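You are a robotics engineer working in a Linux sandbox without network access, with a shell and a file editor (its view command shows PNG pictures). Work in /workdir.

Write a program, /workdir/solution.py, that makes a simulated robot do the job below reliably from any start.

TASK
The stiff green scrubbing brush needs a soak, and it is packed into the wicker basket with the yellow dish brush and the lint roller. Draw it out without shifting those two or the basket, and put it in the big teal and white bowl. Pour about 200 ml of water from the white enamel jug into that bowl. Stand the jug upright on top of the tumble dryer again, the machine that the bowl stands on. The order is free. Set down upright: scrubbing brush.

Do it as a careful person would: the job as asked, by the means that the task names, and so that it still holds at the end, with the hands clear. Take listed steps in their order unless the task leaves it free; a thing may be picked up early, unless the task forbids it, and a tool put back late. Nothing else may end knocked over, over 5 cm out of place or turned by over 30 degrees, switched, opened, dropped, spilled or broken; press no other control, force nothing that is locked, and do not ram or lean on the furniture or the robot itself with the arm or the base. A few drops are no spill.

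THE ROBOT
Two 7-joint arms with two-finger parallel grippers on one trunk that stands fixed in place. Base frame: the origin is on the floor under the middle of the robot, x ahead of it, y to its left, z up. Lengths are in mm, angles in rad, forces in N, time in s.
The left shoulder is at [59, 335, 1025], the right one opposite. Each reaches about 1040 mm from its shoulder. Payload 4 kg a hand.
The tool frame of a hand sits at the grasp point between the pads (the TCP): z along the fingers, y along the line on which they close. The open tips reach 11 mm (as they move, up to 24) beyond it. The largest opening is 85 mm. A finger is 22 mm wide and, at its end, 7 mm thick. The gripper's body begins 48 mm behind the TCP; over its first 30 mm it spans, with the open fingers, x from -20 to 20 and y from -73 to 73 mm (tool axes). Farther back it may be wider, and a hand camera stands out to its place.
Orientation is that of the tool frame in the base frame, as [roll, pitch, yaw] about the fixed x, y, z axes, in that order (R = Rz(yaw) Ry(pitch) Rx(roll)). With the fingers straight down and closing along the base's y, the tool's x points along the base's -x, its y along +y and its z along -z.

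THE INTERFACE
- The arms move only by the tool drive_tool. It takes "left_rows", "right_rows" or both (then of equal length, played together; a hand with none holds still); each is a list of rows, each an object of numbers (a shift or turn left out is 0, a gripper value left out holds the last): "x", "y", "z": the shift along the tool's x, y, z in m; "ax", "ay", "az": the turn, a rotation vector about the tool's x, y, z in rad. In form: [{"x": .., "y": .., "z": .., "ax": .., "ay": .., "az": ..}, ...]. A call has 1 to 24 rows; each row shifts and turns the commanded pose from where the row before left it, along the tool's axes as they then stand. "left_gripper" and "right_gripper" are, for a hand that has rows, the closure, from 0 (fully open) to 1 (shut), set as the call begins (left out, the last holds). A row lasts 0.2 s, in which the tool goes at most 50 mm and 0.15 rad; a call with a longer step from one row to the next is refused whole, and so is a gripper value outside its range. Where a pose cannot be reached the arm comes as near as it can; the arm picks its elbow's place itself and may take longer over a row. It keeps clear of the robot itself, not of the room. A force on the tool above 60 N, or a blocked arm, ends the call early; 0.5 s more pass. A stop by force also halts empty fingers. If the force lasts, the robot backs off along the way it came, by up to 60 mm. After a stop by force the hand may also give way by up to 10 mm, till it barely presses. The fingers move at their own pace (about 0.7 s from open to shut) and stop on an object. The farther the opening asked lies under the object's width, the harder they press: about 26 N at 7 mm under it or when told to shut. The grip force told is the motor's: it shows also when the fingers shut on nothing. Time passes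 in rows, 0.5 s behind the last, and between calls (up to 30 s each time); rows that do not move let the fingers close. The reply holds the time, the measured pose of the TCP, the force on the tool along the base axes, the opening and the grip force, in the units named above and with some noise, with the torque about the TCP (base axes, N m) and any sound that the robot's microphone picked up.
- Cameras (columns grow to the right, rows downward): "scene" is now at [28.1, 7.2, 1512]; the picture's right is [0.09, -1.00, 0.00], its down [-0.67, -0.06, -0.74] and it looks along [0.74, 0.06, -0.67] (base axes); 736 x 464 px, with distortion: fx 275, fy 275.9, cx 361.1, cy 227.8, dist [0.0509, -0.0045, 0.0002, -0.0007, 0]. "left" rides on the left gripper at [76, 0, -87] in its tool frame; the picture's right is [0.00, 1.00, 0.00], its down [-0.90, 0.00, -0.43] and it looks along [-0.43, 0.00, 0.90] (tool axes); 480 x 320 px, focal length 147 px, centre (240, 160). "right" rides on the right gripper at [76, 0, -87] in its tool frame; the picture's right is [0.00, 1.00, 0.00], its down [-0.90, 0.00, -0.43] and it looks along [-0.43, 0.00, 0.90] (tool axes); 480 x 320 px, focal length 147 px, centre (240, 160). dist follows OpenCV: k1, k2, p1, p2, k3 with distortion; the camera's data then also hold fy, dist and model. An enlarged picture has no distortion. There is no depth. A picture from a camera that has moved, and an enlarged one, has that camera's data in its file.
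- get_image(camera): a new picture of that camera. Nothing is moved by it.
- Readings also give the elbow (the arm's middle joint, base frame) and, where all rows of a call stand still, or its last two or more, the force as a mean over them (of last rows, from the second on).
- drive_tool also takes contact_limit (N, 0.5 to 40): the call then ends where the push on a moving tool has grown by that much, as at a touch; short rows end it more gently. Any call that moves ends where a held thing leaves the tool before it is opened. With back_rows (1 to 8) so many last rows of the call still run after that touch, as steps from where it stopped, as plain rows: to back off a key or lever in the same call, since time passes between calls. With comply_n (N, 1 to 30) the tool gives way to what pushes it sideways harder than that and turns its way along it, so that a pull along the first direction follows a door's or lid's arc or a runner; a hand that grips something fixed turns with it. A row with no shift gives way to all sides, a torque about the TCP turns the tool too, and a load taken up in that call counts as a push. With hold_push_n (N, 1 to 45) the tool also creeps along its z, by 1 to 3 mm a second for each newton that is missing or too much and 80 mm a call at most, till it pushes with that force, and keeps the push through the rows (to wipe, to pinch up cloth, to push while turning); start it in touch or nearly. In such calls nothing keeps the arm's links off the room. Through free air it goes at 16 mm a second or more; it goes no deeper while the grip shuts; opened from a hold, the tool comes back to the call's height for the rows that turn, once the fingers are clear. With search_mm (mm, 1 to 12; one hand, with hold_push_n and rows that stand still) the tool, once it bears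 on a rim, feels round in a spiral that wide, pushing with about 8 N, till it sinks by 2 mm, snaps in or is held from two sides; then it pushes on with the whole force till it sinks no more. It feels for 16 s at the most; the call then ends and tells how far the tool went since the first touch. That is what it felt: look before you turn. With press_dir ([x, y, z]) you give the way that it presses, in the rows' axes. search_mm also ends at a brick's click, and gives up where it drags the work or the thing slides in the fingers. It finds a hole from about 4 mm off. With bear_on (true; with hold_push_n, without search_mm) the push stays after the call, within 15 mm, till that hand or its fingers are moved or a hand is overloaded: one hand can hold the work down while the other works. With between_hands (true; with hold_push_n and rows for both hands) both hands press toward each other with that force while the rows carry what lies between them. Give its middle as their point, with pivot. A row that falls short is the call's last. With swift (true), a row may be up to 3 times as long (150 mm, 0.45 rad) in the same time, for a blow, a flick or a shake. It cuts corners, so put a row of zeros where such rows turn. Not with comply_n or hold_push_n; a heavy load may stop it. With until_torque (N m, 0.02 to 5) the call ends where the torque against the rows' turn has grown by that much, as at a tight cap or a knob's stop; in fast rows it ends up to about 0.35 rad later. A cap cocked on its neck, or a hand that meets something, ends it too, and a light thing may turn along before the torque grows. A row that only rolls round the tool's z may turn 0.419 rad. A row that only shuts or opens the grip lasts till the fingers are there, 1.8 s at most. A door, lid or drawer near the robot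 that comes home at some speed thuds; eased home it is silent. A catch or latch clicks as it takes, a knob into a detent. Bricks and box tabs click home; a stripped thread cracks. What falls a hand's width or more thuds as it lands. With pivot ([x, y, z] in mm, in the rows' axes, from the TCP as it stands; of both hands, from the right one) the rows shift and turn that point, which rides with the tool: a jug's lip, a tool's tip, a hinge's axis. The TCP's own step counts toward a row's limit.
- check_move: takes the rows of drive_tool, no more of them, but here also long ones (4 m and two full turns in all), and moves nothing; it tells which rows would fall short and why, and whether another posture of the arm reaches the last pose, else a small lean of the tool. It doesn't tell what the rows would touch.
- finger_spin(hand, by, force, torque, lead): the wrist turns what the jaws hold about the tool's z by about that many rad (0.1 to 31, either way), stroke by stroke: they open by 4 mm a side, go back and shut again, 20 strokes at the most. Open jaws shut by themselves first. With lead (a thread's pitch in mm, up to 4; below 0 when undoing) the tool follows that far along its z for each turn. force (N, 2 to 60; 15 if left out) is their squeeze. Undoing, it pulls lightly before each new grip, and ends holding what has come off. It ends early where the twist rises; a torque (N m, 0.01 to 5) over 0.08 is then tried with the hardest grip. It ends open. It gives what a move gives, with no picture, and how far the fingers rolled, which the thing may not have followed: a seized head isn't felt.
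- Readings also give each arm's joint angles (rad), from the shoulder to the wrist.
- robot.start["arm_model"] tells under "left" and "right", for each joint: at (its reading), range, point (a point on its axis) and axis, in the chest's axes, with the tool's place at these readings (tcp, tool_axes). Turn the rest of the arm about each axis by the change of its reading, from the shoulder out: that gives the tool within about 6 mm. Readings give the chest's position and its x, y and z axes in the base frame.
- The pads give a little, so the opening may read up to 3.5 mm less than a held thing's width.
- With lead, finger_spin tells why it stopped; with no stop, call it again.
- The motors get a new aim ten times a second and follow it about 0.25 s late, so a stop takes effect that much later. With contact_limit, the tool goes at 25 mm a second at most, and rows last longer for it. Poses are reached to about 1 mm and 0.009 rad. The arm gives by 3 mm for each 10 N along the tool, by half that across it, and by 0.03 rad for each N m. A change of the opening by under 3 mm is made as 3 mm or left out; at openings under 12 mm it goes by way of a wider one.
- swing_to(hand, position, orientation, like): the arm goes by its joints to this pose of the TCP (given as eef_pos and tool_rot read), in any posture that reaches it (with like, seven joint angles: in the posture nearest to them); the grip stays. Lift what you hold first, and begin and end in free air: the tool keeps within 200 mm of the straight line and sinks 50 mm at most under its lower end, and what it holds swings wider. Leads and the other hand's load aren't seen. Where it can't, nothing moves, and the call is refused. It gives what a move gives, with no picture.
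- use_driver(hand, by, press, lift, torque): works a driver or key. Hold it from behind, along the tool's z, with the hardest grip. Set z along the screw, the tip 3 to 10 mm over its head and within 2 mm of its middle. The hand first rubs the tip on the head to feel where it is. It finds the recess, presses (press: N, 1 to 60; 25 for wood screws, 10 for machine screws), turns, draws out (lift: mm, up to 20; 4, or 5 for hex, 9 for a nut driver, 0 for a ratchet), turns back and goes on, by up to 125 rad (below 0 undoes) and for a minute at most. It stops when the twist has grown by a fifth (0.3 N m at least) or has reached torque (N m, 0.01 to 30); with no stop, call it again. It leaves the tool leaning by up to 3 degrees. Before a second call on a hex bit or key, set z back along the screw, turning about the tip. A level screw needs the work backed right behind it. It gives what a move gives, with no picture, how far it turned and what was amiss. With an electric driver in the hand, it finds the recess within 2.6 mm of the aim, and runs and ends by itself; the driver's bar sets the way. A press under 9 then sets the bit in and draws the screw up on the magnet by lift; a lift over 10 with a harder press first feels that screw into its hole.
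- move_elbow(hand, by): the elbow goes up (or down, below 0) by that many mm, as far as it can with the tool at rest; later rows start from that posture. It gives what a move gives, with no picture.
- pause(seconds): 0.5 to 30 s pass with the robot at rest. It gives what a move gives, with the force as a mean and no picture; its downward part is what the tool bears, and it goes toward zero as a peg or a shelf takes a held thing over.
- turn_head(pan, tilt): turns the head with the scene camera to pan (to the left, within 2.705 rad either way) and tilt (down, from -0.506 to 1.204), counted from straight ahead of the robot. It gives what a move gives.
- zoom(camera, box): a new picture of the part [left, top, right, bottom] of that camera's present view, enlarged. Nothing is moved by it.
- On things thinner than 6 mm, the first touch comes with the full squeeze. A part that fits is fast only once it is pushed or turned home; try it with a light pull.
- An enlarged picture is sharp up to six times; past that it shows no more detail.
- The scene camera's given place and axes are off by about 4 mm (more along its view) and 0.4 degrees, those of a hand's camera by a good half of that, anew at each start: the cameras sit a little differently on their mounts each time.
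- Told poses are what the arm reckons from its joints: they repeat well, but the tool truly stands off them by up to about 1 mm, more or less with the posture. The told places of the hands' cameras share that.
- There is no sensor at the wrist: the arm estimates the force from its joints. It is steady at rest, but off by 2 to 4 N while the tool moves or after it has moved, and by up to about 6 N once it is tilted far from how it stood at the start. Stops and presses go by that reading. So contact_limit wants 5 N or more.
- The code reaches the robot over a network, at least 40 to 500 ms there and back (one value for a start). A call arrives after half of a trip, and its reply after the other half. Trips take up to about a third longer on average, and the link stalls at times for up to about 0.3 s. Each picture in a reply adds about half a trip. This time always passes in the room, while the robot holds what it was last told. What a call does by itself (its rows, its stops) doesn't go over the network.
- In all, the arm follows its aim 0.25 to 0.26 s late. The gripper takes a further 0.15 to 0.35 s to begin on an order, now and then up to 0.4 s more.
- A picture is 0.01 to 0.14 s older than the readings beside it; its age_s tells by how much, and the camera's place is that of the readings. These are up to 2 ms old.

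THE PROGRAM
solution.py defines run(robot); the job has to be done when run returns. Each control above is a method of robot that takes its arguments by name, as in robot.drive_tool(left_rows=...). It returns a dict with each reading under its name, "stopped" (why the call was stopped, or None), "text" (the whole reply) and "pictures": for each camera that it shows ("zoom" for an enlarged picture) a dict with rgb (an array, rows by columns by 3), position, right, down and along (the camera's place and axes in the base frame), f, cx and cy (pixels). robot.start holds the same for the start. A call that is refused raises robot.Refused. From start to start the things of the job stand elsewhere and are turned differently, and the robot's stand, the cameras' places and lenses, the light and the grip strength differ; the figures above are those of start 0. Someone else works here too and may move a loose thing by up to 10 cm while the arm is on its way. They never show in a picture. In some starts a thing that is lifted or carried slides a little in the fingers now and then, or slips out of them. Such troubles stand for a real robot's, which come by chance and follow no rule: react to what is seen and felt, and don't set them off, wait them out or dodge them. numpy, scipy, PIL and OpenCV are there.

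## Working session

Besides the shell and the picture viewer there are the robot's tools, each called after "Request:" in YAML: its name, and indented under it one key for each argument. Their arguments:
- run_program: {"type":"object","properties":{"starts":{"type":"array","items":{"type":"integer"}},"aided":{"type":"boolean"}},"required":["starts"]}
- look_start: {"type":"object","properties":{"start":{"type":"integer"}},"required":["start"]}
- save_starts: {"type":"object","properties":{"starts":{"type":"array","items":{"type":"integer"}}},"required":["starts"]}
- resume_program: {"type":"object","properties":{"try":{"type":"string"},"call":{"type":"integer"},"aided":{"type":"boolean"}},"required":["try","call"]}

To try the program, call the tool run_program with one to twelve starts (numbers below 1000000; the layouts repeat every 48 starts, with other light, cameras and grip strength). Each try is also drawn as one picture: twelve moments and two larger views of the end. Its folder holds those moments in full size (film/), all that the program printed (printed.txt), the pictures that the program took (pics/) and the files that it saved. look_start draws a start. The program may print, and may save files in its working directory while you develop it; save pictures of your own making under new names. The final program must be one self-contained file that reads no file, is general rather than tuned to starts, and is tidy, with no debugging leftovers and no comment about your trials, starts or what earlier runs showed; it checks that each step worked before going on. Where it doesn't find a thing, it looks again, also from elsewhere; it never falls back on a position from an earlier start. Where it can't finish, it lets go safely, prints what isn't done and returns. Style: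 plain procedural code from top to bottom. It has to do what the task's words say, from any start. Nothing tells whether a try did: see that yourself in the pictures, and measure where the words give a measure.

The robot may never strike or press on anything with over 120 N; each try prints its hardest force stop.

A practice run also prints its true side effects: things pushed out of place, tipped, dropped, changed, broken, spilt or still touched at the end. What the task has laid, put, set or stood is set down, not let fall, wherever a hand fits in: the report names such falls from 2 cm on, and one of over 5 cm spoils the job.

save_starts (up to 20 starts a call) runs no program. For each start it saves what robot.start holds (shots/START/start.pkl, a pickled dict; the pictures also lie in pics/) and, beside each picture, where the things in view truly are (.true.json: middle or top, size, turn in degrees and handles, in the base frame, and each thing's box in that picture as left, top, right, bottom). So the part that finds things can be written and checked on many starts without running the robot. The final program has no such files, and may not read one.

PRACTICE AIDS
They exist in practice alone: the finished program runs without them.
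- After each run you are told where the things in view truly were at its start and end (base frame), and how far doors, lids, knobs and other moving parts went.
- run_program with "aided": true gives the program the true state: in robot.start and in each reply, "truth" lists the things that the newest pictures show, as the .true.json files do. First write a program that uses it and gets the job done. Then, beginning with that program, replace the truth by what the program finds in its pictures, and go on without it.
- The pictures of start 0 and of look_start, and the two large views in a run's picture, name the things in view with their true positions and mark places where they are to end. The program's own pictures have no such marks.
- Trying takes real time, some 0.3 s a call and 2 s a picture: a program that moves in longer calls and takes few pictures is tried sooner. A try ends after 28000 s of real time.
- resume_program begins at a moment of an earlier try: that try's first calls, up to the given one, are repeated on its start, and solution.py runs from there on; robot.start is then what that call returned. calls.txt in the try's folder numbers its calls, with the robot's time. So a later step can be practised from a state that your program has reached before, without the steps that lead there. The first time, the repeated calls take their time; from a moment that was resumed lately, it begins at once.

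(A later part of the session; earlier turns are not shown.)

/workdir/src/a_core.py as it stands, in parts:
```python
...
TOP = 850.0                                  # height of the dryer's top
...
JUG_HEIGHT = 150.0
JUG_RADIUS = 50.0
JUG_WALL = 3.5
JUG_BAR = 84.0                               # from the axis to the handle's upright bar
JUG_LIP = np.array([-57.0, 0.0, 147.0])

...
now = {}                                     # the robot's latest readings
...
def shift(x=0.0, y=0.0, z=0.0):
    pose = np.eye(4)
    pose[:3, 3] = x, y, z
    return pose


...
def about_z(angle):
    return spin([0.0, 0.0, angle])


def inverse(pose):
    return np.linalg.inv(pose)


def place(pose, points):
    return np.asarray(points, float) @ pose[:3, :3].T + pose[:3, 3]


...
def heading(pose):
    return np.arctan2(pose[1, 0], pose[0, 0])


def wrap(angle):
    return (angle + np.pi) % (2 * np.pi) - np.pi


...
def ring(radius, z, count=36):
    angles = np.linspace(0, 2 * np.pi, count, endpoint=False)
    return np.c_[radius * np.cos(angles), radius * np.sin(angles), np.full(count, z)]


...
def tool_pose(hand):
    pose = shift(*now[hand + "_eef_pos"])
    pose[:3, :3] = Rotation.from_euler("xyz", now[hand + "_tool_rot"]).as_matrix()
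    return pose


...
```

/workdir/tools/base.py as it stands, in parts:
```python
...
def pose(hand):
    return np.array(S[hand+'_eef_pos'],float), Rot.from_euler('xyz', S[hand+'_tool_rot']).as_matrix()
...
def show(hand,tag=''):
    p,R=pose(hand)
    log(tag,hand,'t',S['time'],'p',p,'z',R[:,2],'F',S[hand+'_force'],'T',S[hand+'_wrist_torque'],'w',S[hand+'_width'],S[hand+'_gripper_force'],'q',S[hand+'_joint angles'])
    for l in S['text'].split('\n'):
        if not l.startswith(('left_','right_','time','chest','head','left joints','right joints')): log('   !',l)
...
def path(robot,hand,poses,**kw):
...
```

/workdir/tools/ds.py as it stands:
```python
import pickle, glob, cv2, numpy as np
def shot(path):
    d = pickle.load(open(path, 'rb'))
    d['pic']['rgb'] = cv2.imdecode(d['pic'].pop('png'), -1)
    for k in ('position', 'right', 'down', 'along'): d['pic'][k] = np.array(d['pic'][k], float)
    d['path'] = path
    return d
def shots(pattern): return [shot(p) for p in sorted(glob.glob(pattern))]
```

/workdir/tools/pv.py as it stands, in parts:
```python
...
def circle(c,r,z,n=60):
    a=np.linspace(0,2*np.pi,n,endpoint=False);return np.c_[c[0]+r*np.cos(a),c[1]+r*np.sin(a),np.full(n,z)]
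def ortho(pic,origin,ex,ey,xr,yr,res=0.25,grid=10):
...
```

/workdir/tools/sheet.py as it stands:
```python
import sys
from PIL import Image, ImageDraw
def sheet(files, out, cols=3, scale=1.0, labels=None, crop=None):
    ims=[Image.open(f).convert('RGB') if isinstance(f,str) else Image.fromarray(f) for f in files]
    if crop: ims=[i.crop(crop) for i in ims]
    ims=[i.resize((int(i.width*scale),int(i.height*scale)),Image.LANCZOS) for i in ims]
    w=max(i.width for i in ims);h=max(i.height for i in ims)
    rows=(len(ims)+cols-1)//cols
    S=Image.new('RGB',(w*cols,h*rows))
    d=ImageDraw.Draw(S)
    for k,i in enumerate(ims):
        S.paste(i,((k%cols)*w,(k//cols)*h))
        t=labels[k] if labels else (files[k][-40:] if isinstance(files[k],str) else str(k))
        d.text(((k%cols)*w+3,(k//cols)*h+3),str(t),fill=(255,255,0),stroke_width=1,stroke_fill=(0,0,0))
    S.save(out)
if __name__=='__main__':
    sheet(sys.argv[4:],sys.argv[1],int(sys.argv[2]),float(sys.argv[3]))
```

View /workdir/view/a.png

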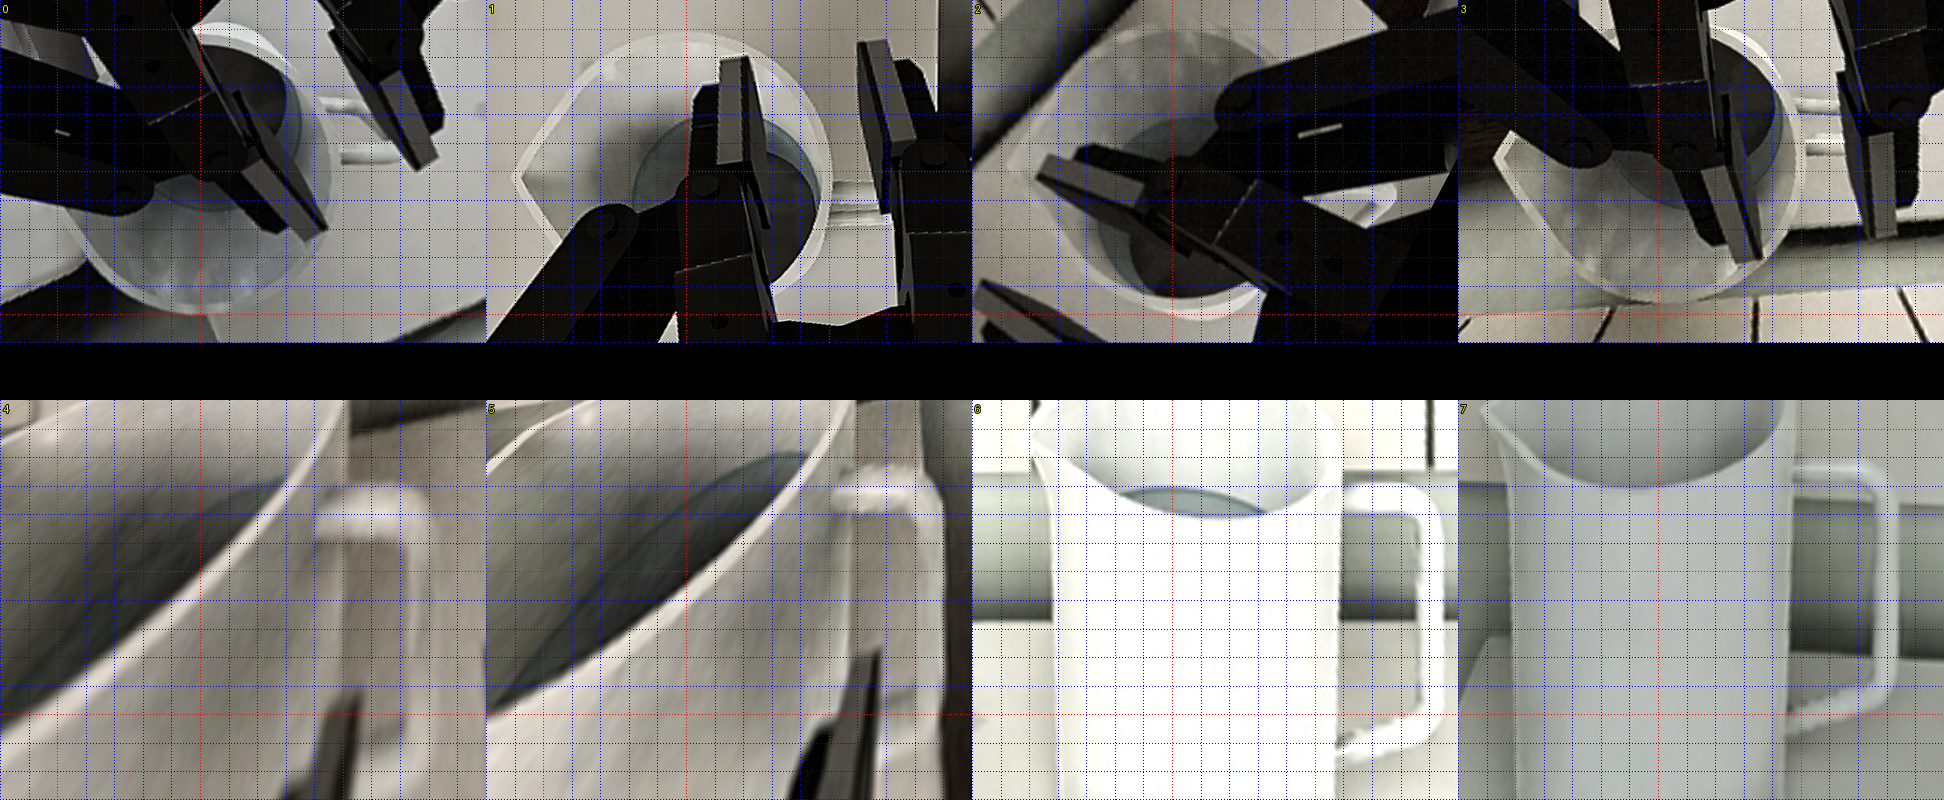

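```bash
cd /workdir && cat > src/v_see.py <<'EOF'


# ---------------------------------------------------------------- pictures

def unit(vectors):
    return vectors / np.maximum(np.linalg.norm(vectors, axis=-1, keepdims=True), 1e-9)


def pixels(picture, points):
    """The columns and rows at which points of the base frame show."""
    away = np.asarray(points, float) - picture["position"]
    depth = np.maximum(away @ picture["along"], 1.0)[..., None]
    return [picture["cx"], picture["cy"]] + picture["f"] * (away @ np.c_[picture["right"], picture["down"]]) / depth


def sample(picture, image, points):
    """An image's values at points of the base frame; not a number outside the picture."""
    spots = pixels(picture, points) - 0.5
    return ndimage.map_coordinates(image, [spots[..., 1], spots[..., 0]], order=1, cval=np.nan)


def colours(picture, blur=0.8):
    """The red, green and blue planes, with the grain smoothed away."""
    return cv2.split(cv2.GaussianBlur(picture["rgb"].astype(np.float32), (0, 0), blur))


def brightness(picture):
    grey = sum(colours(picture))
    return grey / np.percentile(grey, 75)


def level_grid(centre, height, half, grain):
    """A square grid of level points round a centre."""
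    steps = np.arange(-half, half + grain / 2, grain)
    x, y = np.meshgrid(centre[0] + steps, centre[1] + steps)
    return np.dstack([x, y, np.full_like(x, height)])


def find_bands(picture, image, centre, height, half, inner, outer, faint):
    """The likeliest middles, best first, of a bright, level, round band with these radii."""
    grain = outer / 50.0
    grid = level_grid(centre, height, half + outer, grain)
    slopes = np.nan_to_num(np.gradient(sample(picture, image, grid)))
    slopes /= np.sqrt((slopes ** 2).sum(axis=0) + faint ** 2)
    spokes = level_grid((0.0, 0.0), 0.0, 53 * grain, grain)
    radius = np.linalg.norm(spokes, axis=2)
    band = np.exp(-((radius - inner) / grain) ** 2) - np.exp(-((radius - outer) / grain) ** 2)
    score = sum(cv2.filter2D(slope, -1, band * unit(spokes)[..., axis], borderType=cv2.BORDER_CONSTANT)
                for slope, axis in zip(slopes, (1, 0)))
    peaks = score == ndimage.maximum_filter(score, 9)
    return grid[peaks][np.argsort(-score[peaks])[:3], :2]


def find_edges(picture, image, points, tangents, span):
    """Search across each piece of an outline, as far as span, for where the image darkens outward.

    Seen from the camera, the outside lies to the right of each tangent. Returns the outward directions,
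    how far out each edge lies, and its contrast."""
    rays = points - picture["position"]
    outward = unit(np.cross(rays, tangents))
    steps = np.linspace(-span, span, 25)
    half = np.maximum(np.abs(rays @ picture["along"]) / picture["f"], 0.4)[:, None, None] * outward[:, None]
    probes = points[:, None] + steps[:, None] * outward[:, None]
    drops = np.nan_to_num(sample(picture, image, probes - half) - sample(picture, image, probes + half))
    best = drops.argmax(axis=1)
    within = (best > 0) & (best < len(steps) - 1)
    return outward, steps[best], np.maximum(drops.max(axis=1), 0.0) * within


def fit_outline(picture, image, outline, values, spans, faint, stiffness=0.0):
    """Adjust the values that place an outline till it lies on the image's edges.

    outline(values) gives points and tangents, the latter zero where hidden; stiffness holds each value near
    its first guess. Returns the values and, for each point, how well an edge bears it out, from 0 to 1."""
    guess = values = np.array(values, float)
    for span in spans:
        points, tangents = outline(values)
        outward, offsets, contrast = find_edges(picture, image, points, tangents, span)
        weights = contrast / np.hypot(contrast, faint)

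        def misfits(trial):
            return ((outline(trial)[0] - points) * outward).sum(axis=1) - offsets

        values = optimize.least_squares(lambda trial: np.r_[weights * misfits(trial), stiffness * (trial - guess)],
                                        values, loss="cauchy", f_scale=span / 5, x_scale="jac", max_nfev=8).x
    return values, weights * (np.abs(misfits(values)) < 0.6 * span)


def circle_edge(centre, radius, height, count=72):
    """A level circle's points and tangents, for a thing that is bright within the circle."""
    points = ring(radius, height, count)
    return points + [centre[0], centre[1], 0.0], np.cross([0.0, 0.0, 1.0], points)


# ---------------------------------------------------------------- seeing the jug

def jug_rim(inset):
    """The rim, that far in from its outer edge, with the spout drawn out opposite the handle."""
    angles = np.radians(np.arange(2.5, 360.0, 5.0))
    spout = np.maximum(1.0 - np.abs(angles - np.pi) / SP[0], 0.0) ** SP[1]
    radius = JUG_RADIUS - inset + SP[2] * spout
    return np.c_[radius * np.cos(angles), radius * np.sin(angles), JUG_HEIGHT - SP[3] * spout]
SP = [0.7, 1.5, 10.5, 3.0]  #DEV


def jug_edges(pose, eye):
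    """The two edges of the rim and the two sides of the handle, as seen from a place."""
    eye = place(inverse(pose), eye)
    outer, inner = jug_rim(0.0), jug_rim(JUG_WALL)
    spine = np.array([(r, 0.0, HZ) for r in np.arange(55.0, 77.0, 3.0)]
                     + [(JUG_BAR, 0.0, z) for z in np.arange(115.0, 55.0, -5.0)])
    along = np.where(spine[:, :1] < JUG_BAR, [1.0, 0.0, 0.0], [0.0, 0.0, -1.0])
    aside = 4.5 * unit(np.cross(spine - eye, along))
    passing = spine + (eye - spine) * np.linspace(0.0, 0.5, 24)[:, None, None]
    along *= ~((np.linalg.norm(passing[..., :2], axis=2) < 53.0) & (passing[..., 2] < 153.0)).any(axis=0)[:, None]
    points = np.vstack([outer, inner, spine + aside, spine - aside])
    tangents = np.vstack([np.gradient(outer, axis=0), -np.gradient(inner, axis=0), along, -along])
    return place(pose, points), tangents @ pose[:3, :3].T
HZ = 126.0  #DEV


def standing(values):
    return shift(values[0], values[1], TOP) @ about_z(values[2])


def spot_jug(picture, centre, half):
    """The pose of the upright jug within some distance of a place, or None."""
    image, eye = brightness(picture), picture["position"]
    best, most = None, 0.0
    for x, y in find_bands(picture, image, centre, TOP + JUG_HEIGHT, half, JUG_RADIUS - JUG_WALL, JUG_RADIUS, 0.01):
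        turns = np.radians(np.arange(0.0, 360.0, 4.0))
        contrasts = np.array([find_edges(picture, image, *jug_edges(standing((x, y, turn)), eye), 2.0)[2]
                              for turn in turns])
        turn = turns[(contrasts / np.hypot(contrasts, 0.04)).sum(axis=1).argmax()]
        values, borne = fit_outline(picture, image, lambda trial: jug_edges(standing(trial), eye), (x, y, turn),
                                    (2.5, 2.0, 1.5), 0.03)
        if borne.sum() > most:
            best, most = standing(values), borne.sum()
    return best, most
EOF
cat > tools/lib.py <<'EOF'
import sys, numpy as np, cv2, time
sys.path.insert(0, '/workdir/tools')
from ds import *
from sheet import sheet
import types
def build(*names):
    m = types.ModuleType('m'); src = ''.join(open(f'/workdir/src/{n}.py').read() for n in names)
    exec(compile(src, 'm', 'exec'), m.__dict__); return m
def truejug(m, s):
    t = s['truth']['enamel watering jug']
    return m.shift(*t['centre'][:2], 850) @ m.about_z(np.radians(t['yaw'])) @ m.shift(-14)
def toolpose(m, s, hand):
    m.now.update(s['now']); return m.tool_pose(hand)
def dots(m, pic, points, scale=1, col=(255,0,0), im=None, ok=None):
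    if im is None: im = cv2.resize(pic['rgb'], None, fx=scale, fy=scale, interpolation=cv2.INTER_CUBIC)
    for k, (u, v) in enumerate(m.pixels(pic, points) * scale):
        if abs(u) < 1e4 and abs(v) < 1e4:
            c = col if ok is None or ok[k] < 0.5 else (0, 255, 0)
            cv2.circle(im, (int(u), int(v)), 1, c, -1)
    return im
np.set_printoptions(precision=1, suppress=True, linewidth=220)
EOF
cat > /tmp/t1.py <<'EOF'
from lib import *
m=build('a_core','v_see')
for tag in ('nominal','010_jugtop','prepinch','012_jugtop','pregrip','ingrip'):
    out=[]; t0=time.time()
    for s in shots(f'/workdir/runs/0[01][28]_start*/shot_*{tag}.pkl'):
        T=truejug(m,s); P,sc=m.spot_jug(s['pic'],T[:2,3]+[30,-40],130)
        out.append(f"{s['path'].split('start')[1].split('/')[0]}:{P[0,3]-T[0,3]:.1f},{P[1,3]-T[1,3]:.1f},{np.degrees(m.wrap(m.heading(P)-m.heading(T))):.0f}({sc:.0f})")
    print(tag,f'{(time.time()-t0)/len(out):.2f}s',' '.join(out))
EOF
PYTHONPATH=tools python3 /tmp/t1.py
```

```text
Traceback (most recent call last):
  File "/tmp/t1.py", line 1, in <module>
    from lib import *
  File "/workdir/tools/lib.py", line 1, in <module>
    import sys, numpy as np, cv2, time
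ModuleNotFoundError: No module named 'cv2'
```

```bash
cd /workdir && echo $PYTHONPATH; sed -i '1i import sys; sys.path.insert(0,"/workdir/tools")' /tmp/t1.py; python3 /tmp/t1.py
```

```text
nominal 0.32s 0:-1.7,1.0,-2(57) 1:3.2,-0.8,-0(62) 10:1.3,-1.7,-1(79) 11:-0.6,-2.5,0(51) 12:-3.0,2.0,3(76) 13:-3.6,1.0,-0(68) 15:-1.9,-1.0,-2(63) 16:1.9,2.7,158(66) 4:0.7,2.7,0(90) 5:4.8,1.3,0(58) 6:0.2,-1.4,-8(63) 9:-2.1,-2.2,-3(88)
010_jugtop 0.31s 0:-1.3,-1.9,-56(89) 1:4.4,-0.9,0(102) 10:2.1,-3.1,-1(108) 11:1.3,-2.3,0(116) 12:-3.1,1.6,3(108) 13:-4.4,-1.0,-90(78) 15:-1.1,-1.9,-6(67) 16:4.1,2.9,1(82) 4:0.6,2.3,-0(99) 5:1.3,-0.4,-2(75) 6:-0.2,-1.3,0(117) 9:2.0,-2.4,-1(81)
prepinch 0.30s 2:-0.8,-2.3,-5(77) 2:-1.3,-3.6,13(75) 8:-2.1,4.5,0(74) 0:-0.6,-0.8,1(55) 1:2.1,-0.4,-1(66) 10:0.3,-3.3,-6(67) 11:-0.4,-2.8,-2(72) 12:-4.0,1.6,3(72) 13:-3.7,-1.2,-91(65) 15:-42.1,82.1,-49(56) 16:4.6,4.2,99(53) 4:1.2,1.7,3(76) 5:-48.2,76.1,125(47) 6:-0.7,-2.2,-2(73) 9:-1.1,-0.7,-3(63)
012_jugtop 0.30s 0:-0.2,-0.2,-9(66) 1:2.2,-0.3,-0(92) 10:0.8,-2.7,-120(73) 11:-0.4,-2.7,2(92) 12:-4.1,2.0,-1(92) 13:-3.7,-0.6,-143(74) 15:0.1,-3.8,-6(59) 16:2.7,0.4,-0(75) 4:1.0,1.8,4(96) 5:3.6,0.1,-110(73) 6:-0.8,-2.2,91(81) 9:-0.7,0.1,5(73)
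pregrip 0.30s 2:1.1,-2.9,0(125) 3:-0.2,-0.7,-5(123) 8:-3.2,6.2,1(93)
ingrip 0.30s 2:0.9,-2.8,0(111) 3:-0.3,-0.6,-4(109) 8:-2.3,4.3,-23(82)
```

```bash
cd /workdir && cat > /tmp/t2.py <<'EOF'
import sys; sys.path.insert(0,"/workdir/tools")
from lib import *
from pv import ortho
m=build('a_core','v_see')
ims=[]
for s in shots('/workdir/runs/012_start*/shot_010_jugtop.pkl')+shots('/workdir/runs/008_start[23]/shot_*pregrip.pkl')+shots('/workdir/runs/008_start8/shot_*jugtop.pkl')[:1]:
    T=truejug(m,s); P,sc=m.spot_jug(s['pic'],T[:2,3],20)
    P=m.standing((P[0,3],P[1,3],m.heading(T)))
    im=ortho(s['pic'],P[:3,3]+[0,0,150],P[:3,0],P[:3,1],(-70,95),(-55,55),0.42,0)
    g=im.astype(float); im=np.clip((g-np.percentile(g,12))*255/(g.max()-np.percentile(g,12)),0,255).astype(np.uint8)
    pts,tg=m.jug_edges(P,s['pic']['position']); eye=s['pic']['position']
    q=eye+(pts-eye)*((1000-eye[2])/(pts[:,2]-eye[2]))[:,None]; q=m.place(m.inverse(P),q)
    for (x,y,z),t in zip(q,tg):
        if np.any(t): im[np.clip(int(round((55-y)/0.42)),0,im.shape[0]-1),np.clip(int(round((x+70)/0.42)),0,im.shape[1]-1)]=(255,0,0)
    ims.append(im)
sheet(ims,'/workdir/view/a.png',5,1.0)
EOF
python3 /tmp/t2.py
```

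```text
(no output)
```

View /workdir/view/a.png

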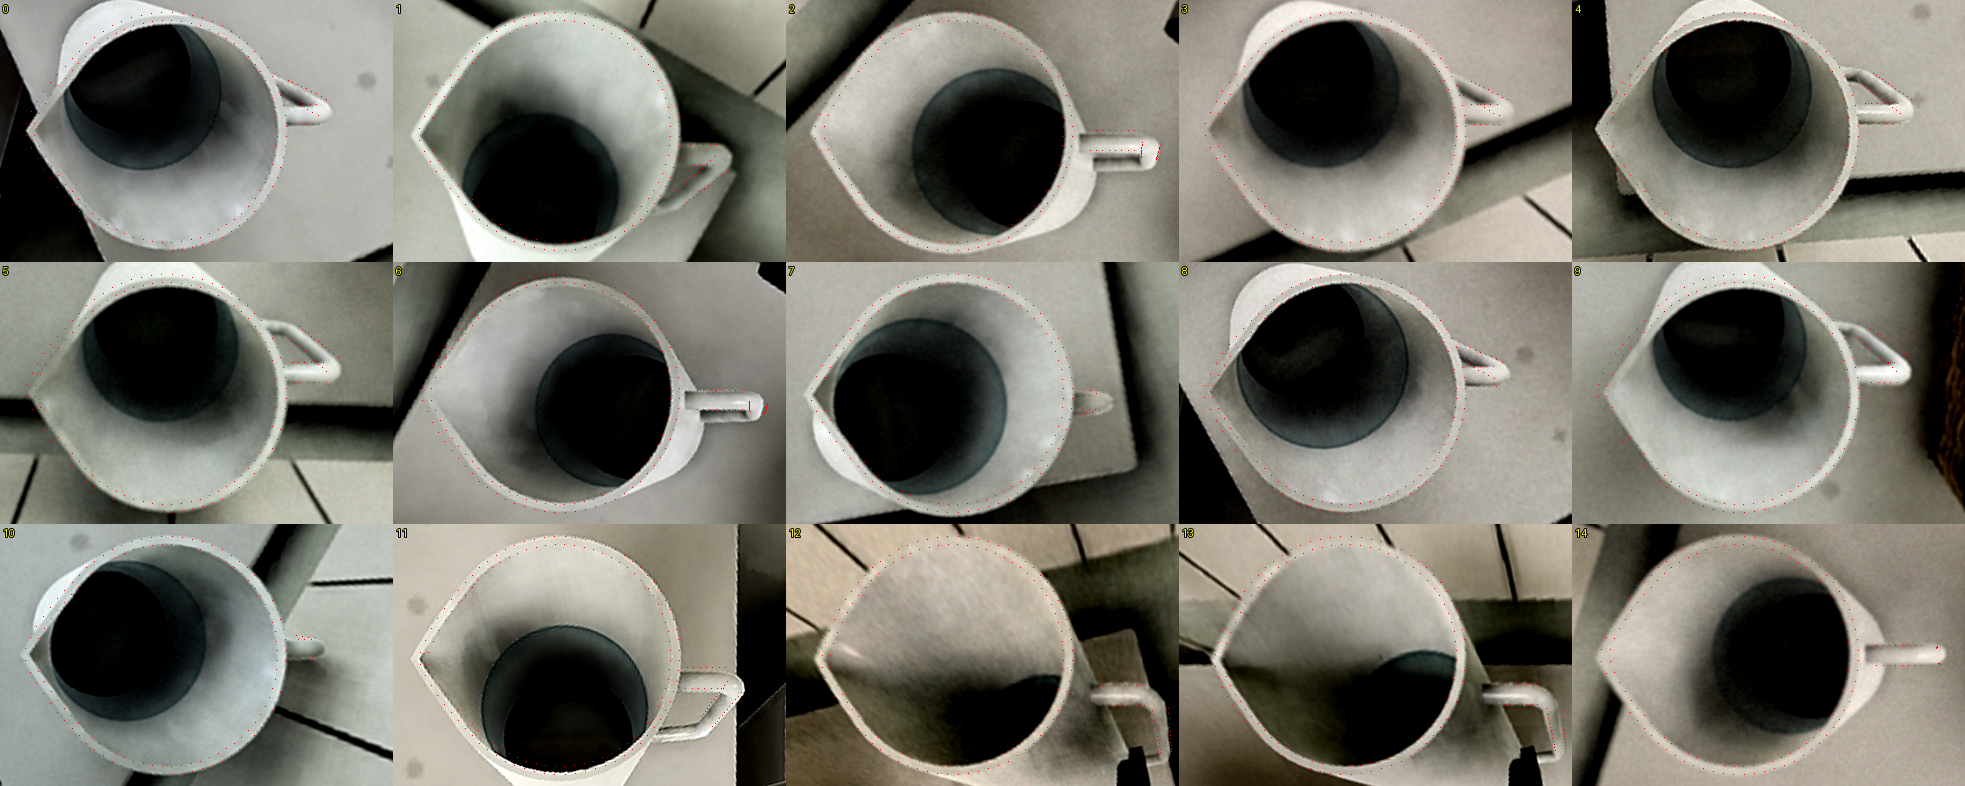

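```bash
cd /workdir && cat >> src/v_see.py <<'EOF'


def finger_edges(tool):
    """The edges of the two fully open pads that the hand's own camera sees against what lies beyond."""
    points, tangents = [], []
    for side in (1.0, -1.0):
        corners = np.array([(FG[0], FG[1] + 6, FG[2]), (FG[0], FG[1], FG[2]), (-FG[3], FG[1], FG[2]), (-FG[3], FG[1], -20.0)]) * [1.0, side, 1.0]
        for start, end in zip(corners, corners[1:]):
            points += [start + share * (end - start) for share in np.linspace(0.2, 0.8, 8)]
            tangents += [side * (end - start)] * 8
    return place(tool, points), np.array(tangents) @ tool[:3, :3].T
FG = [11.0, 42.6, 11.0, 11.0]  #DEV
EOF
cat > /tmp/t3.py <<'EOF'
import sys; sys.path.insert(0,"/workdir/tools")
from lib import *
m=build('a_core','v_see')
ims=[];V=[]
for s in shots('/workdir/runs/012_start*/shot_010_jugtop.pkl')+[shots(f'/workdir/runs/008_start{k}/shot_*jugtop.pkl')[0] for k in (2,3,8)]:
    tool=toolpose(m,s,'right'); pic=s['pic']; img=-m.brightness(pic)
    f=lambda v: m.finger_edges(tool@m.shift(*-v))
    v,b=m.fit_outline(pic,img,f,(0,0,0),(8,3,1.5,1.0),0.1)
    o,off,c=m.find_edges(pic,img,*f(v),1.0)
    T=truejug(m,s); P,sc=m.spot_jug(pic,T[:2,3],20)
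    q=dict(pic); q['position']=pic['position']+tool[:3,:3]@v
    P2,sc2=m.spot_jug(q,T[:2,3],20)
    print(s['path'].split('/')[3], s['now']['right_width'], v, b.sum().round(), (off.reshape(6,8).mean(1)*10).round(), P[:2,3]-T[:2,3], P2[:2,3]-T[:2,3], round(sc), round(sc2)); V.append(v)
    ims.append(dots(m,pic,f(v)[0],2,ok=b)[380:,150:850])
print(np.mean(V,0),np.std(V,0))
sheet(ims[:4],'/workdir/view/a.png',2,1.0)
EOF
python3 /tmp/t3.py
```

```text
012_start0 85.3 [ 4.  -1.5 -2.1] 32.0 [  3.  -0. -10.  -2.   1. -10.] [-1.3 -1.9] [2.8 0.9] 89 104
012_start1 85.1 [-1.2 -0.5  2.1] 22.0 [ -9.  -1. -10.   0.  -0. -10.] [ 4.4 -0.9] [ 3.  -0.2] 102 93
012_start10 85.1 [ 1.7 -0.7  2.3] 31.0 [ -0.   0. -10.   0.  -1. -10.] [ 2.1 -3.1] [ 3.7 -1.5] 108 112
012_start11 85.3 [ 0.9 -0.2 -1.9] 2.0 [ 1.  2. -0.  3.  6. 10.] [ 1.3 -2.3] [ 1.5 -1.8] 116 98
012_start12 85.2 [3.3 0.9 4.2] 27.0 [ -6.   1.   0.   1.  -0. -10.] [-3.1  1.6] [1.6 1.5] 108 103
012_start13 85.2 [ 4.1 -0.  -1.2] 30.0 [-10.   0.  -1.  -9.  -0.  -1.] [-4.4 -1. ] [-0.   0.8] 78 96
012_start15 85.3 [ 4.6 -1.9 -1.3] 30.0 [ -1.  -0.  -7.   0.  -0. -10.] [-1.1 -1.9] [1.6 0.7] 67 116
012_start16 85.2 [-1.6  2.6  2.3] 31.0 [ -4.   1.  -8.   1.  -0. -10.] [4.1 2.9] [ 3.6 -0.4] 82 112
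012_start4 85.3 [ 2.9  0.9 -0.5] 31.0 [  1.  -0. -10.  -1.   0. -10.] [0.6 2.3] [3.7 2.6] 99 109
012_start5 85.1 [ 3.7  0.8 -7.7] 27.0 [ -4.   0. -10.  -0.   0. -10.] [ 1.3 -0.4] [3.2 1.7] 75 116
012_start6 85.1 [ 2.5 -0.4  2. ] 32.0 [ -3.   0.  -9.   1.  -0. -10.] [-0.2 -1.3] [2.7 0.1] 117 117
012_start9 85.3 [ 5.3  2.1 -0.5] 27.0 [ 4. -0.  1. -0.  1. -7.] [ 2.  -2.4] [ 9.4 -3.5] 81 80
008_start2 85.0 [-6.7  5.2  8.6] 3.0 [-3. -3. -4. -4. -3. -3.] [ 0.  -3.8] [ -4.2 -12.2] 113 68
008_start3 85.2 [ 2.6 -0.3  0.5] 32.0 [  1.  -0.  -6.  -1.  -0. -10.] [-0.1 -0.8] [ 2.6 -0.2] 108 114
008_start8 85.0 [2.9 2.9 4.7] 31.0 [  1.  -0.  -6.  -1.  -1. -10.] [-3.7  2.3] [1.7 0.4] 115 113
[1.9 0.7 0.8] [3.  1.8 3.6]
```

View /workdir/view/a.png

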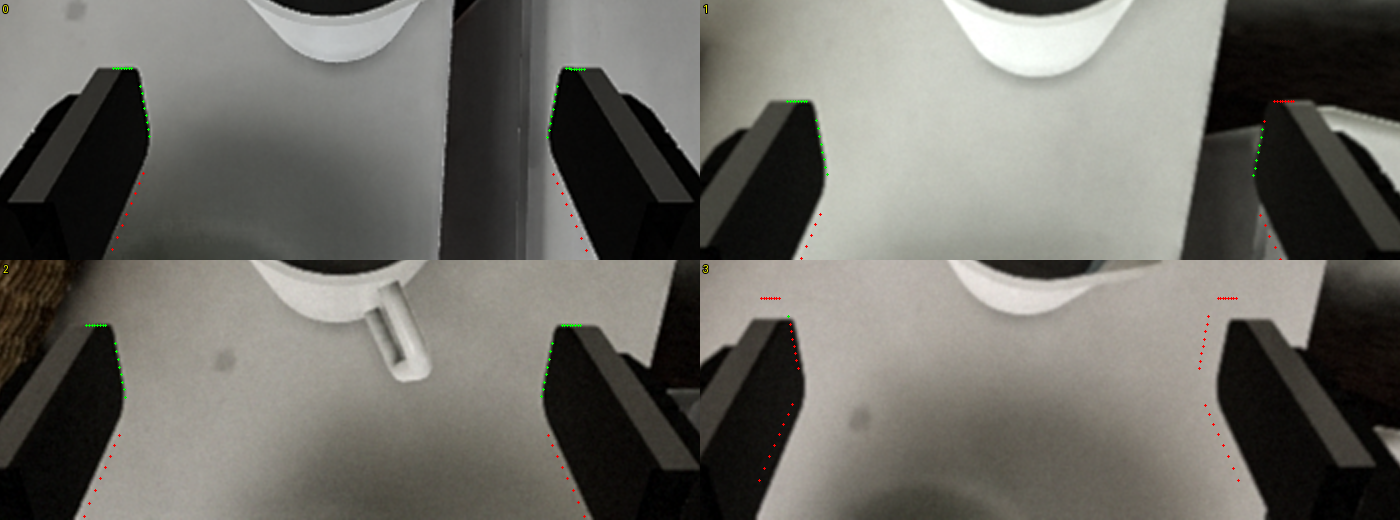

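```bash
cd /workdir && python3 - <<'EOF'
s=open('src/v_see.py').read()
a=s.index('def jug_rim'); b=s.index('def standing')
s=s[:a]+'''def jug_rim(inset):
    """The rim, that far in from its outer edge, with the spout drawn out opposite the handle."""
    angles = np.radians(np.arange(2.5, 360.0, 5.0))
    spout = np.maximum(1.0 - np.abs(angles - np.pi) / SP[0], 0.0) ** SP[1]
    radius = SP[4] - inset + SP[2] * spout
    return np.c_[radius * np.cos(angles), radius * np.sin(angles), JUG_HEIGHT - SP[3] * spout]
SP = [0.6, 2.0, 10.5, 3.0, 50.0, 3.5, 126.0, 83.0, 4.5, 0.0]  #DEV


def jug_edges(pose, eye):
    """The two edges of the rim and the two sides of the handle, as seen from a place."""
    eye = place(inverse(pose), eye)
    outer, inner = jug_rim(0.0), jug_rim(SP[5])
    spine = np.array([(r, 0.0, SP[6] + SP[9] * (r - 65)) for r in np.arange(55.0, 74.0, 2.0)]
                     + [(SP[7], 0.0, z) for z in np.arange(115.0, 55.0, -5.0)])
    along = np.where(spine[:, :1] < 75.0, [1.0, 0.0, 0.0], [0.0, 0.0, -1.0])
    aside = SP[8] * unit(np.cross(spine - eye, along))
    passing = spine + (eye - spine) * np.linspace(0.0, 0.5, 24)[:, None, None]
    along *= ~((np.linalg.norm(passing[..., :2], axis=2) < 53.0) & (passing[..., 2] < 153.0)).any(axis=0)[:, None]
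    points = np.vstack([outer, inner, spine + aside, spine - aside])
    tangents = np.vstack([np.gradient(outer, axis=0), -np.gradient(inner, axis=0), along, -along])
    return place(pose, points), tangents @ pose[:3, :3].T


'''+s[b:]
open('src/v_see.py','w').write(s)
EOF
cat > /tmp/t3.py <<'EOF'
import sys; sys.path.insert(0,"/workdir/tools")
from lib import *
from scipy import optimize
m=build('a_core','v_see'); np.set_printoptions(precision=2)
m.FG[:]=[10,42.6,12,8.5]
starts=[f'012_start{k}' for k in (0,1,4,5,6,9,10,11,12,13,15,16)]+[f'008_start{k}' for k in (2,3,8)]
F=[];J=[];off=[]
for i,st in enumerate(starts):
    s=shots(f'/workdir/runs/{st}/shot_*jugtop.pkl')[0]
    tool=toolpose(m,s,'right'); pic=s['pic']; img=-m.brightness(pic)
    v,b=m.fit_outline(pic,img,lambda v: m.finger_edges(tool@m.shift(*-v)),(0,0,0),(12,8,4,2),0.1,0.03)
    off.append(v); F.append((pic,img,tool))
    for s in shots(f'/workdir/runs/{st}/shot_*.pkl'):
        if any(t in s['path'] for t in ('jugtop','pregrip','ingrip')) and s['truth']['enamel watering jug']['tilt']==0:
            T=truejug(m,s); J.append([i,s['pic'],m.brightness(s['pic']),toolpose(m,s,'right'),np.r_[T[:2,3],m.heading(T)]])
off=np.array(off); print(off.round(1).T, len(J))
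poses=np.array([j[4] for j in J]); G=np.r_[m.FG,m.SP]; G0=G.copy()
def unpack(x):
    m.FG[:]=x[:4]; m.SP[:]=x[4:14]; n=len(starts)
    return x[14:14+3*n].reshape(-1,3), x[14+3*n:].reshape(-1,3)
x=np.r_[G,off.ravel(),poses.ravel()]
def outlines(x):
    off,poses=unpack(x); out=[]
    for i,(pic,img,tool) in enumerate(F): out.append(m.finger_edges(tool@m.shift(*-off[i])))
    for k,(i,pic,img,tool,T) in enumerate(J): out.append(m.jug_edges(m.shift(*-tool[:3,:3]@off[i])@m.standing(poses[k]),pic['position']))
    return out
ims=[(p,i) for p,i,t in F]+[(j[1],j[2]) for j in J]
for span in (3,2.5,2,1.5,1.5):
    O=outlines(x); E=[m.find_edges(p,i,*o,span) for (p,i),o in zip(ims,O)]
    def res(x):
        r=[]
        for o,o0,(outw,d,c) in zip(outlines(x),O,E):
            e=(((o[0]-o0[0])*outw).sum(1)-d)*c/np.hypot(c,0.04); f=span/5
            r.append(np.sign(e)*f*np.sqrt(np.log1p((e/f)**2))/0.6)
        off,poses=unpack(x)
        return np.concatenate(r+[off.ravel()/2.5,((poses-[j[4] for j in J])/[0.8,0.8,0.01]).ravel(),[(x[8]-50)*30,(x[1]-42.6)*3]])
    x=optimize.least_squares(res,x,max_nfev=4,x_scale='jac').x; print(x[:14])
off,poses=unpack(x); print(off.round(1).T, off.mean(0)); d=poses-[j[4] for j in J]; print((d*[1,1,57.3]).std(0),(d*[1,1,57.3]).mean(0))
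EOF
time python3 /tmp/t3.py
```

```text
[[ 3.4 -1.8  2.4  3.2  2.2  4.7  1.2  2.6  4.   6.3  4.  -2.   2.1  2.   2.1]
 [-1.6 -0.4  0.8  0.7 -0.4  1.9 -0.6 -2.6  1.6 -0.  -1.9  2.7 -2.4 -0.3  2.8]
 [-1.6  2.8  0.1 -7.   2.5  0.3  2.8  2.5  3.1 -0.4 -0.8  2.9  1.4  1.2  5.5]] 38
[  8.37  42.57  11.25  10.94   0.62   1.97  10.92   2.27  50.     4.   125.43  82.65   3.77   0.11]
[  8.17  42.65  11.26  11.18   0.62   2.04  11.26   2.38  49.99   3.92 125.15  83.15   3.53   0.04]
[  8.17  42.65  11.2   11.17   0.61   1.98  11.2    2.37  49.99   3.89 124.66  83.55   3.37   0.01]
[  8.18  42.67  11.16  11.16   0.61   1.98  11.23   2.38  49.99   3.87 124.35  83.73   3.31  -0.01]
[  8.16  42.67  11.14  11.16   0.61   2.01  11.24   2.38  49.99   3.87 124.22  83.79   3.28  -0.01]
[[ 1.3 -3.5 -0.   0.9  0.1  0.7 -1.3  0.1  1.9  4.   2.3 -3.8 -0.3  0.5  0.2]
 [-1.6 -0.5  0.9  0.7 -0.4  0.5 -0.8 -2.6  1.6  0.1 -1.9  2.7 -2.7 -0.3  2.9]
 [-2.3  1.9 -0.4 -7.5  1.7  2.5  2.6  2.2  2.5 -0.9 -1.9  1.8  0.8 -0.2  4.6]] [ 0.21 -0.09  0.5 ]
[0.57 0.96 0.46] [ 0.01 -0.19 -0.08]
real	0m37.104s
user	0m40.915s
sys	0m0.356s
```

```bash
cd /workdir && python3 - <<'EOF'
s=open('src/v_see.py').read()
a=s.index('# ---------------------------------------------------------------- seeing the jug')
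s=s[:a]+'''def finger_edges(tool):
    """The edges of the two fully open pads that the hand's own camera sees against what lies beyond."""
    points, tangents = [], []
    for side in (1.0, -1.0):
        corners = np.array([(8.2, 48.7, 11.1), (8.2, 42.7, 11.1), (-11.1, 42.7, 11.1), (-11.1, 42.7, -20.0)])
        corners[:, 1] *= side
        for start, end in zip(corners, corners[1:]):
            points += [start + share * (end - start) for share in np.linspace(0.2, 0.8, 8)]
            tangents += [side * (end - start)] * 8
    return place(tool, points), np.array(tangents) @ tool[:3, :3].T


def camera_error(picture, tool):
    """How far a hand's camera sits from its given place, in tool axes, judged by the open fingers."""
    error, borne = fit_outline(picture, -brightness(picture), lambda trial: finger_edges(tool @ shift(*-trial)),
                               (0.0, 0.0, 0.0), (12.0, 8.0, 4.0, 2.0, 1.5), 0.1, 0.03)
    return error if borne.mean() > 0.6 else None


# ---------------------------------------------------------------- seeing the jug

def jug_rim(inset):
    """The rim, that far in from its outer edge, with the spout drawn out opposite the handle."""
    angles = np.radians(np.arange(2.5, 360.0, 5.0))
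    spout = np.maximum(1.0 - np.abs(angles - np.pi) / 0.61, 0.0) ** 2
    radius = JUG_RADIUS - inset + 11.2 * spout
    return np.c_[radius * np.cos(angles), radius * np.sin(angles), JUG_HEIGHT - 2.4 * spout]


def jug_edges(pose, eye):
    """The two edges of the rim and the two sides of the handle, as seen from a place."""
    eye = place(inverse(pose), eye)
    outer, inner = jug_rim(0.0), jug_rim(JUG_WALL)
    spine = np.array([(r, 0.0, 124.3) for r in np.arange(54.0, 75.0, 1.5)]
                     + [(JUG_BAR, 0.0, z) for z in np.arange(115.0, 55.0, -5.0)])
    along = np.where(spine[:, :1] < JUG_BAR, [1.0, 0.0, 0.0], [0.0, 0.0, -1.0])
    aside = 3.4 * unit(np.cross(spine - eye, along))
    passing = spine + (eye - spine) * np.linspace(0.0, 0.5, 24)[:, None, None]
    along *= ~((np.linalg.norm(passing[..., :2], axis=2) < 52.0) & (passing[..., 2] < 152.0)).any(axis=0)[:, None]
    points = np.vstack([outer, inner, spine + aside, spine - aside])
    tangents = np.vstack([np.gradient(outer, axis=0), -np.gradient(inner, axis=0), along, -along])
    return place(pose, points), tangents @ pose[:3, :3].T


def standing(values):
    return shift(values[0], values[1], TOP) @ about_z(values[2])


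def spot_jug(picture, centre, half):
    """The pose of the upright jug within some distance of a place, or None."""
    image, eye = brightness(picture), picture["position"]
    turns = np.radians(np.arange(0.0, 360.0, 3.0))
    best, most = None, 0.0
    for x, y in find_bands(picture, image, centre, TOP + JUG_HEIGHT, half, JUG_RADIUS - JUG_WALL, JUG_RADIUS, 0.01):
        contrasts = np.array([find_edges(picture, image, *jug_edges(standing((x, y, turn)), eye), 1.8)[2]
                              for turn in turns])
        scores = (contrasts / np.hypot(contrasts, 0.04)).sum(axis=1)
        peaks = scores == ndimage.maximum_filter(scores, 9, mode="wrap")
        for turn in turns[peaks][np.argsort(-scores[peaks])[:3]]:
            values, borne = fit_outline(picture, image, lambda trial: jug_edges(standing(trial), eye), (x, y, turn),
                                        (2.5, 2.0, 1.5), 0.03)
            if borne.sum() > most:
                best, most = standing(values), borne.sum()
    return best, most
'''
open('src/v_see.py','w').write(s)
s=open('src/a_core.py').read().replace('JUG_WALL = 3.5','JUG_WALL = 3.9').replace('JUG_LIP = np.array([-57.0, 0.0, 147.0])','JUG_LIP = np.array([-57.3, 0.0, 147.6])'); open('src/a_core.py','w').write(s)
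EOF
cat >> tools/lib.py <<'EOF'
import glob
def runs(pattern): return sorted(glob.glob('/workdir/runs/' + pattern), key=lambda p: (p.split('/')[-1][:3], int(p.split('start')[-1])))
def load_run(m, folder, hands=('right',)):
    """all shots of a run with the hand cameras corrected"""
    L = shots(folder + '/shot_*.pkl'); err = {}
    for hand, tags in (('right', ('jugtop',)), ('left', ('brushwide', 'brushtop'))):
        for s in L:
            if hand in hands and hand not in err and any(t in s['path'] for t in tags):
                e = m.camera_error(s['pic'], toolpose(m, s, hand))
                if e is not None: err[hand] = e
    for s in L:
        s['tag'] = s['path'].split('_')[-1][:-4]; s['start'] = folder.split('start')[-1]
        for hand in err:
            tool = toolpose(m, s, hand)
            if np.linalg.norm(s['pic']['position'] - m.place(tool, m.CAMERA_IN_TOOL)) < 10:
                s['pic']['position'] = s['pic']['position'] + tool[:3, :3] @ err[hand]
    return L
EOF
cat > /tmp/t1.py <<'EOF'
import sys; sys.path.insert(0,"/workdir/tools")
from lib import *
m=build('a_core','v_see')
A=[s for f in runs('012_*')+runs('008_*') for s in load_run(m,f)]
for tag in ('nominal','jugtop','prepinch','pregrip','ingrip'):
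    out=[]; t0=time.time()
    for s in [s for s in A if s['tag']==tag]:
        T=truejug(m,s); P,sc=m.spot_jug(s['pic'],T[:2,3]+[30,-40],130)
        out.append(f"{s['start']}:{np.linalg.norm(P[:2,3]-T[:2,3]):.1f},{np.degrees(m.wrap(m.heading(P)-m.heading(T))):.0f}({sc:.0f})")
    print(tag,f'{(time.time()-t0)/len(out):.2f}s',' '.join(out))
print('absent',[round(m.spot_jug(s['pic'],truejug(m,s)[:2,3]+d,60)[1]) for s in A if s['tag']=='nominal' for d in ([0,200],[-230,0],[150,-150])])
EOF
python3 /tmp/t1.py
```

```text
nominal 0.53s 0:0.4,-0(113) 1:1.3,-1(88) 4:2.4,2(120) 5:0.6,0(127) 6:1.1,0(74) 9:3.7,-0(77) 10:2.1,-3(104) 11:1.4,2(83) 12:0.9,0(110) 13:2.8,2(86) 15:1.2,-1(123) 16:1.8,-4(91)
jugtop 0.51s 0:0.5,0(135) 0:0.7,0(98) 1:1.0,-1(112) 1:1.3,2(95) 4:2.0,1(125) 4:2.0,1(104) 5:1.0,-0(126) 5:0.2,-114(89) 6:0.7,1(131) 6:0.9,32(93) 9:8.8,-4(90) 9:2.8,-1(82) 10:2.5,-1(142) 10:2.1,-4(90) 11:1.3,1(128) 11:0.7,1(110) 12:0.7,-0(143) 12:1.0,-0(105) 13:1.1,0(136) 13:1.0,1(90) 15:1.0,-1(140) 15:0.9,1(93) 16:1.4,-1(120) 16:0.5,-3(88) 2:1.3,-1(146) 2:1.9,-1(144) 2:1.9,-0(134) 2:1.8,-1(143) 3:0.7,-0(154) 8:0.9,-1(134) 8:0.9,0(145) 8:0.5,0(151)
prepinch 0.51s 0:0.3,1(81) 1:1.4,-1(104) 4:1.9,2(88) 5:0.8,97(75) 6:0.9,107(81) 9:2.9,-2(63) 10:2.3,-1(82) 11:0.7,1(97) 12:0.9,7(83) 13:0.8,1(87) 15:0.8,0(86) 16:0.2,-156(71) 2:1.8,-0(92) 2:1.9,-3(92) 8:1.1,3(82)
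pregrip 0.51s 2:1.5,1(138) 3:0.7,0(134) 8:1.2,1(130)
ingrip 0.51s 2:1.5,-0(127) 3:0.5,-0(117) 8:0.7,0(109)
absent [56, 27, 29, 44, 35, 32, 68, 37, 37, 66, 33, 29, 58, 39, 27, 64, 33, 30, 68, 40, 31, 53, 38, 33, 53, 39, 33, 45, 34, 31, 64, 35, 32, 51, 31, 32]
```

```bash
cd /workdir && cat > /tmp/t2.py <<'EOF'
import sys; sys.path.insert(0,"/workdir/tools")
from lib import *
m=build('a_core','v_see')
ims=[]
for st,tag,k in ((9,'jugtop',0),(1,'jugtop',0),(6,'nominal',0)):
    s=[s for s in load_run(m,f'/workdir/runs/012_start{st}') if s['tag']==tag][k]; pic=s['pic']
    T=truejug(m,s); P,sc=m.spot_jug(pic,T[:2,3],60); img=m.brightness(pic)
    print(m.find_bands(pic,img,T[:2,3],1000,60,46.1,50,0.01)-T[:2,3], P[:2,3]-T[:2,3])
    v,b=m.fit_outline(pic,img,lambda t:m.jug_edges(m.standing(t),pic['position']),(*T[:2,3],m.heading(T)),(2.5,2,1.5),0.03); print(v[:2]-T[:2,3],b.sum())
    z=3 if tag=='jugtop' else 6
    im=dots(m,pic,m.jug_edges(m.standing(v),pic['position'])[0],z,ok=b); u,w=(m.pixels(pic,T[:3,3]+[0,0,150])*z).astype(int)
    ims.append(im[max(w-280,0):w+280,u-320:u+320])
sheet(ims,'/workdir/view/a.png',3,1.0)
EOF
python3 /tmp/t2.py
```

```text
[[-2. -4.]
 [ 8. -4.]
 [-9.  1.]] [ 7.6 -4.4]
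[ 2.9 -0.9] 67.486694
[[ -2.   0.]
 [-14.   3.]
 [-12. -13.]] [-0.1 -1. ]
[-0.  -0.9] 121.03208
[[ -2.  -1.]
 [-36.  -5.]
 [-29.  88.]] [ 0.3 -1.1]
[ 0.4 -1. ] 72.92879
```

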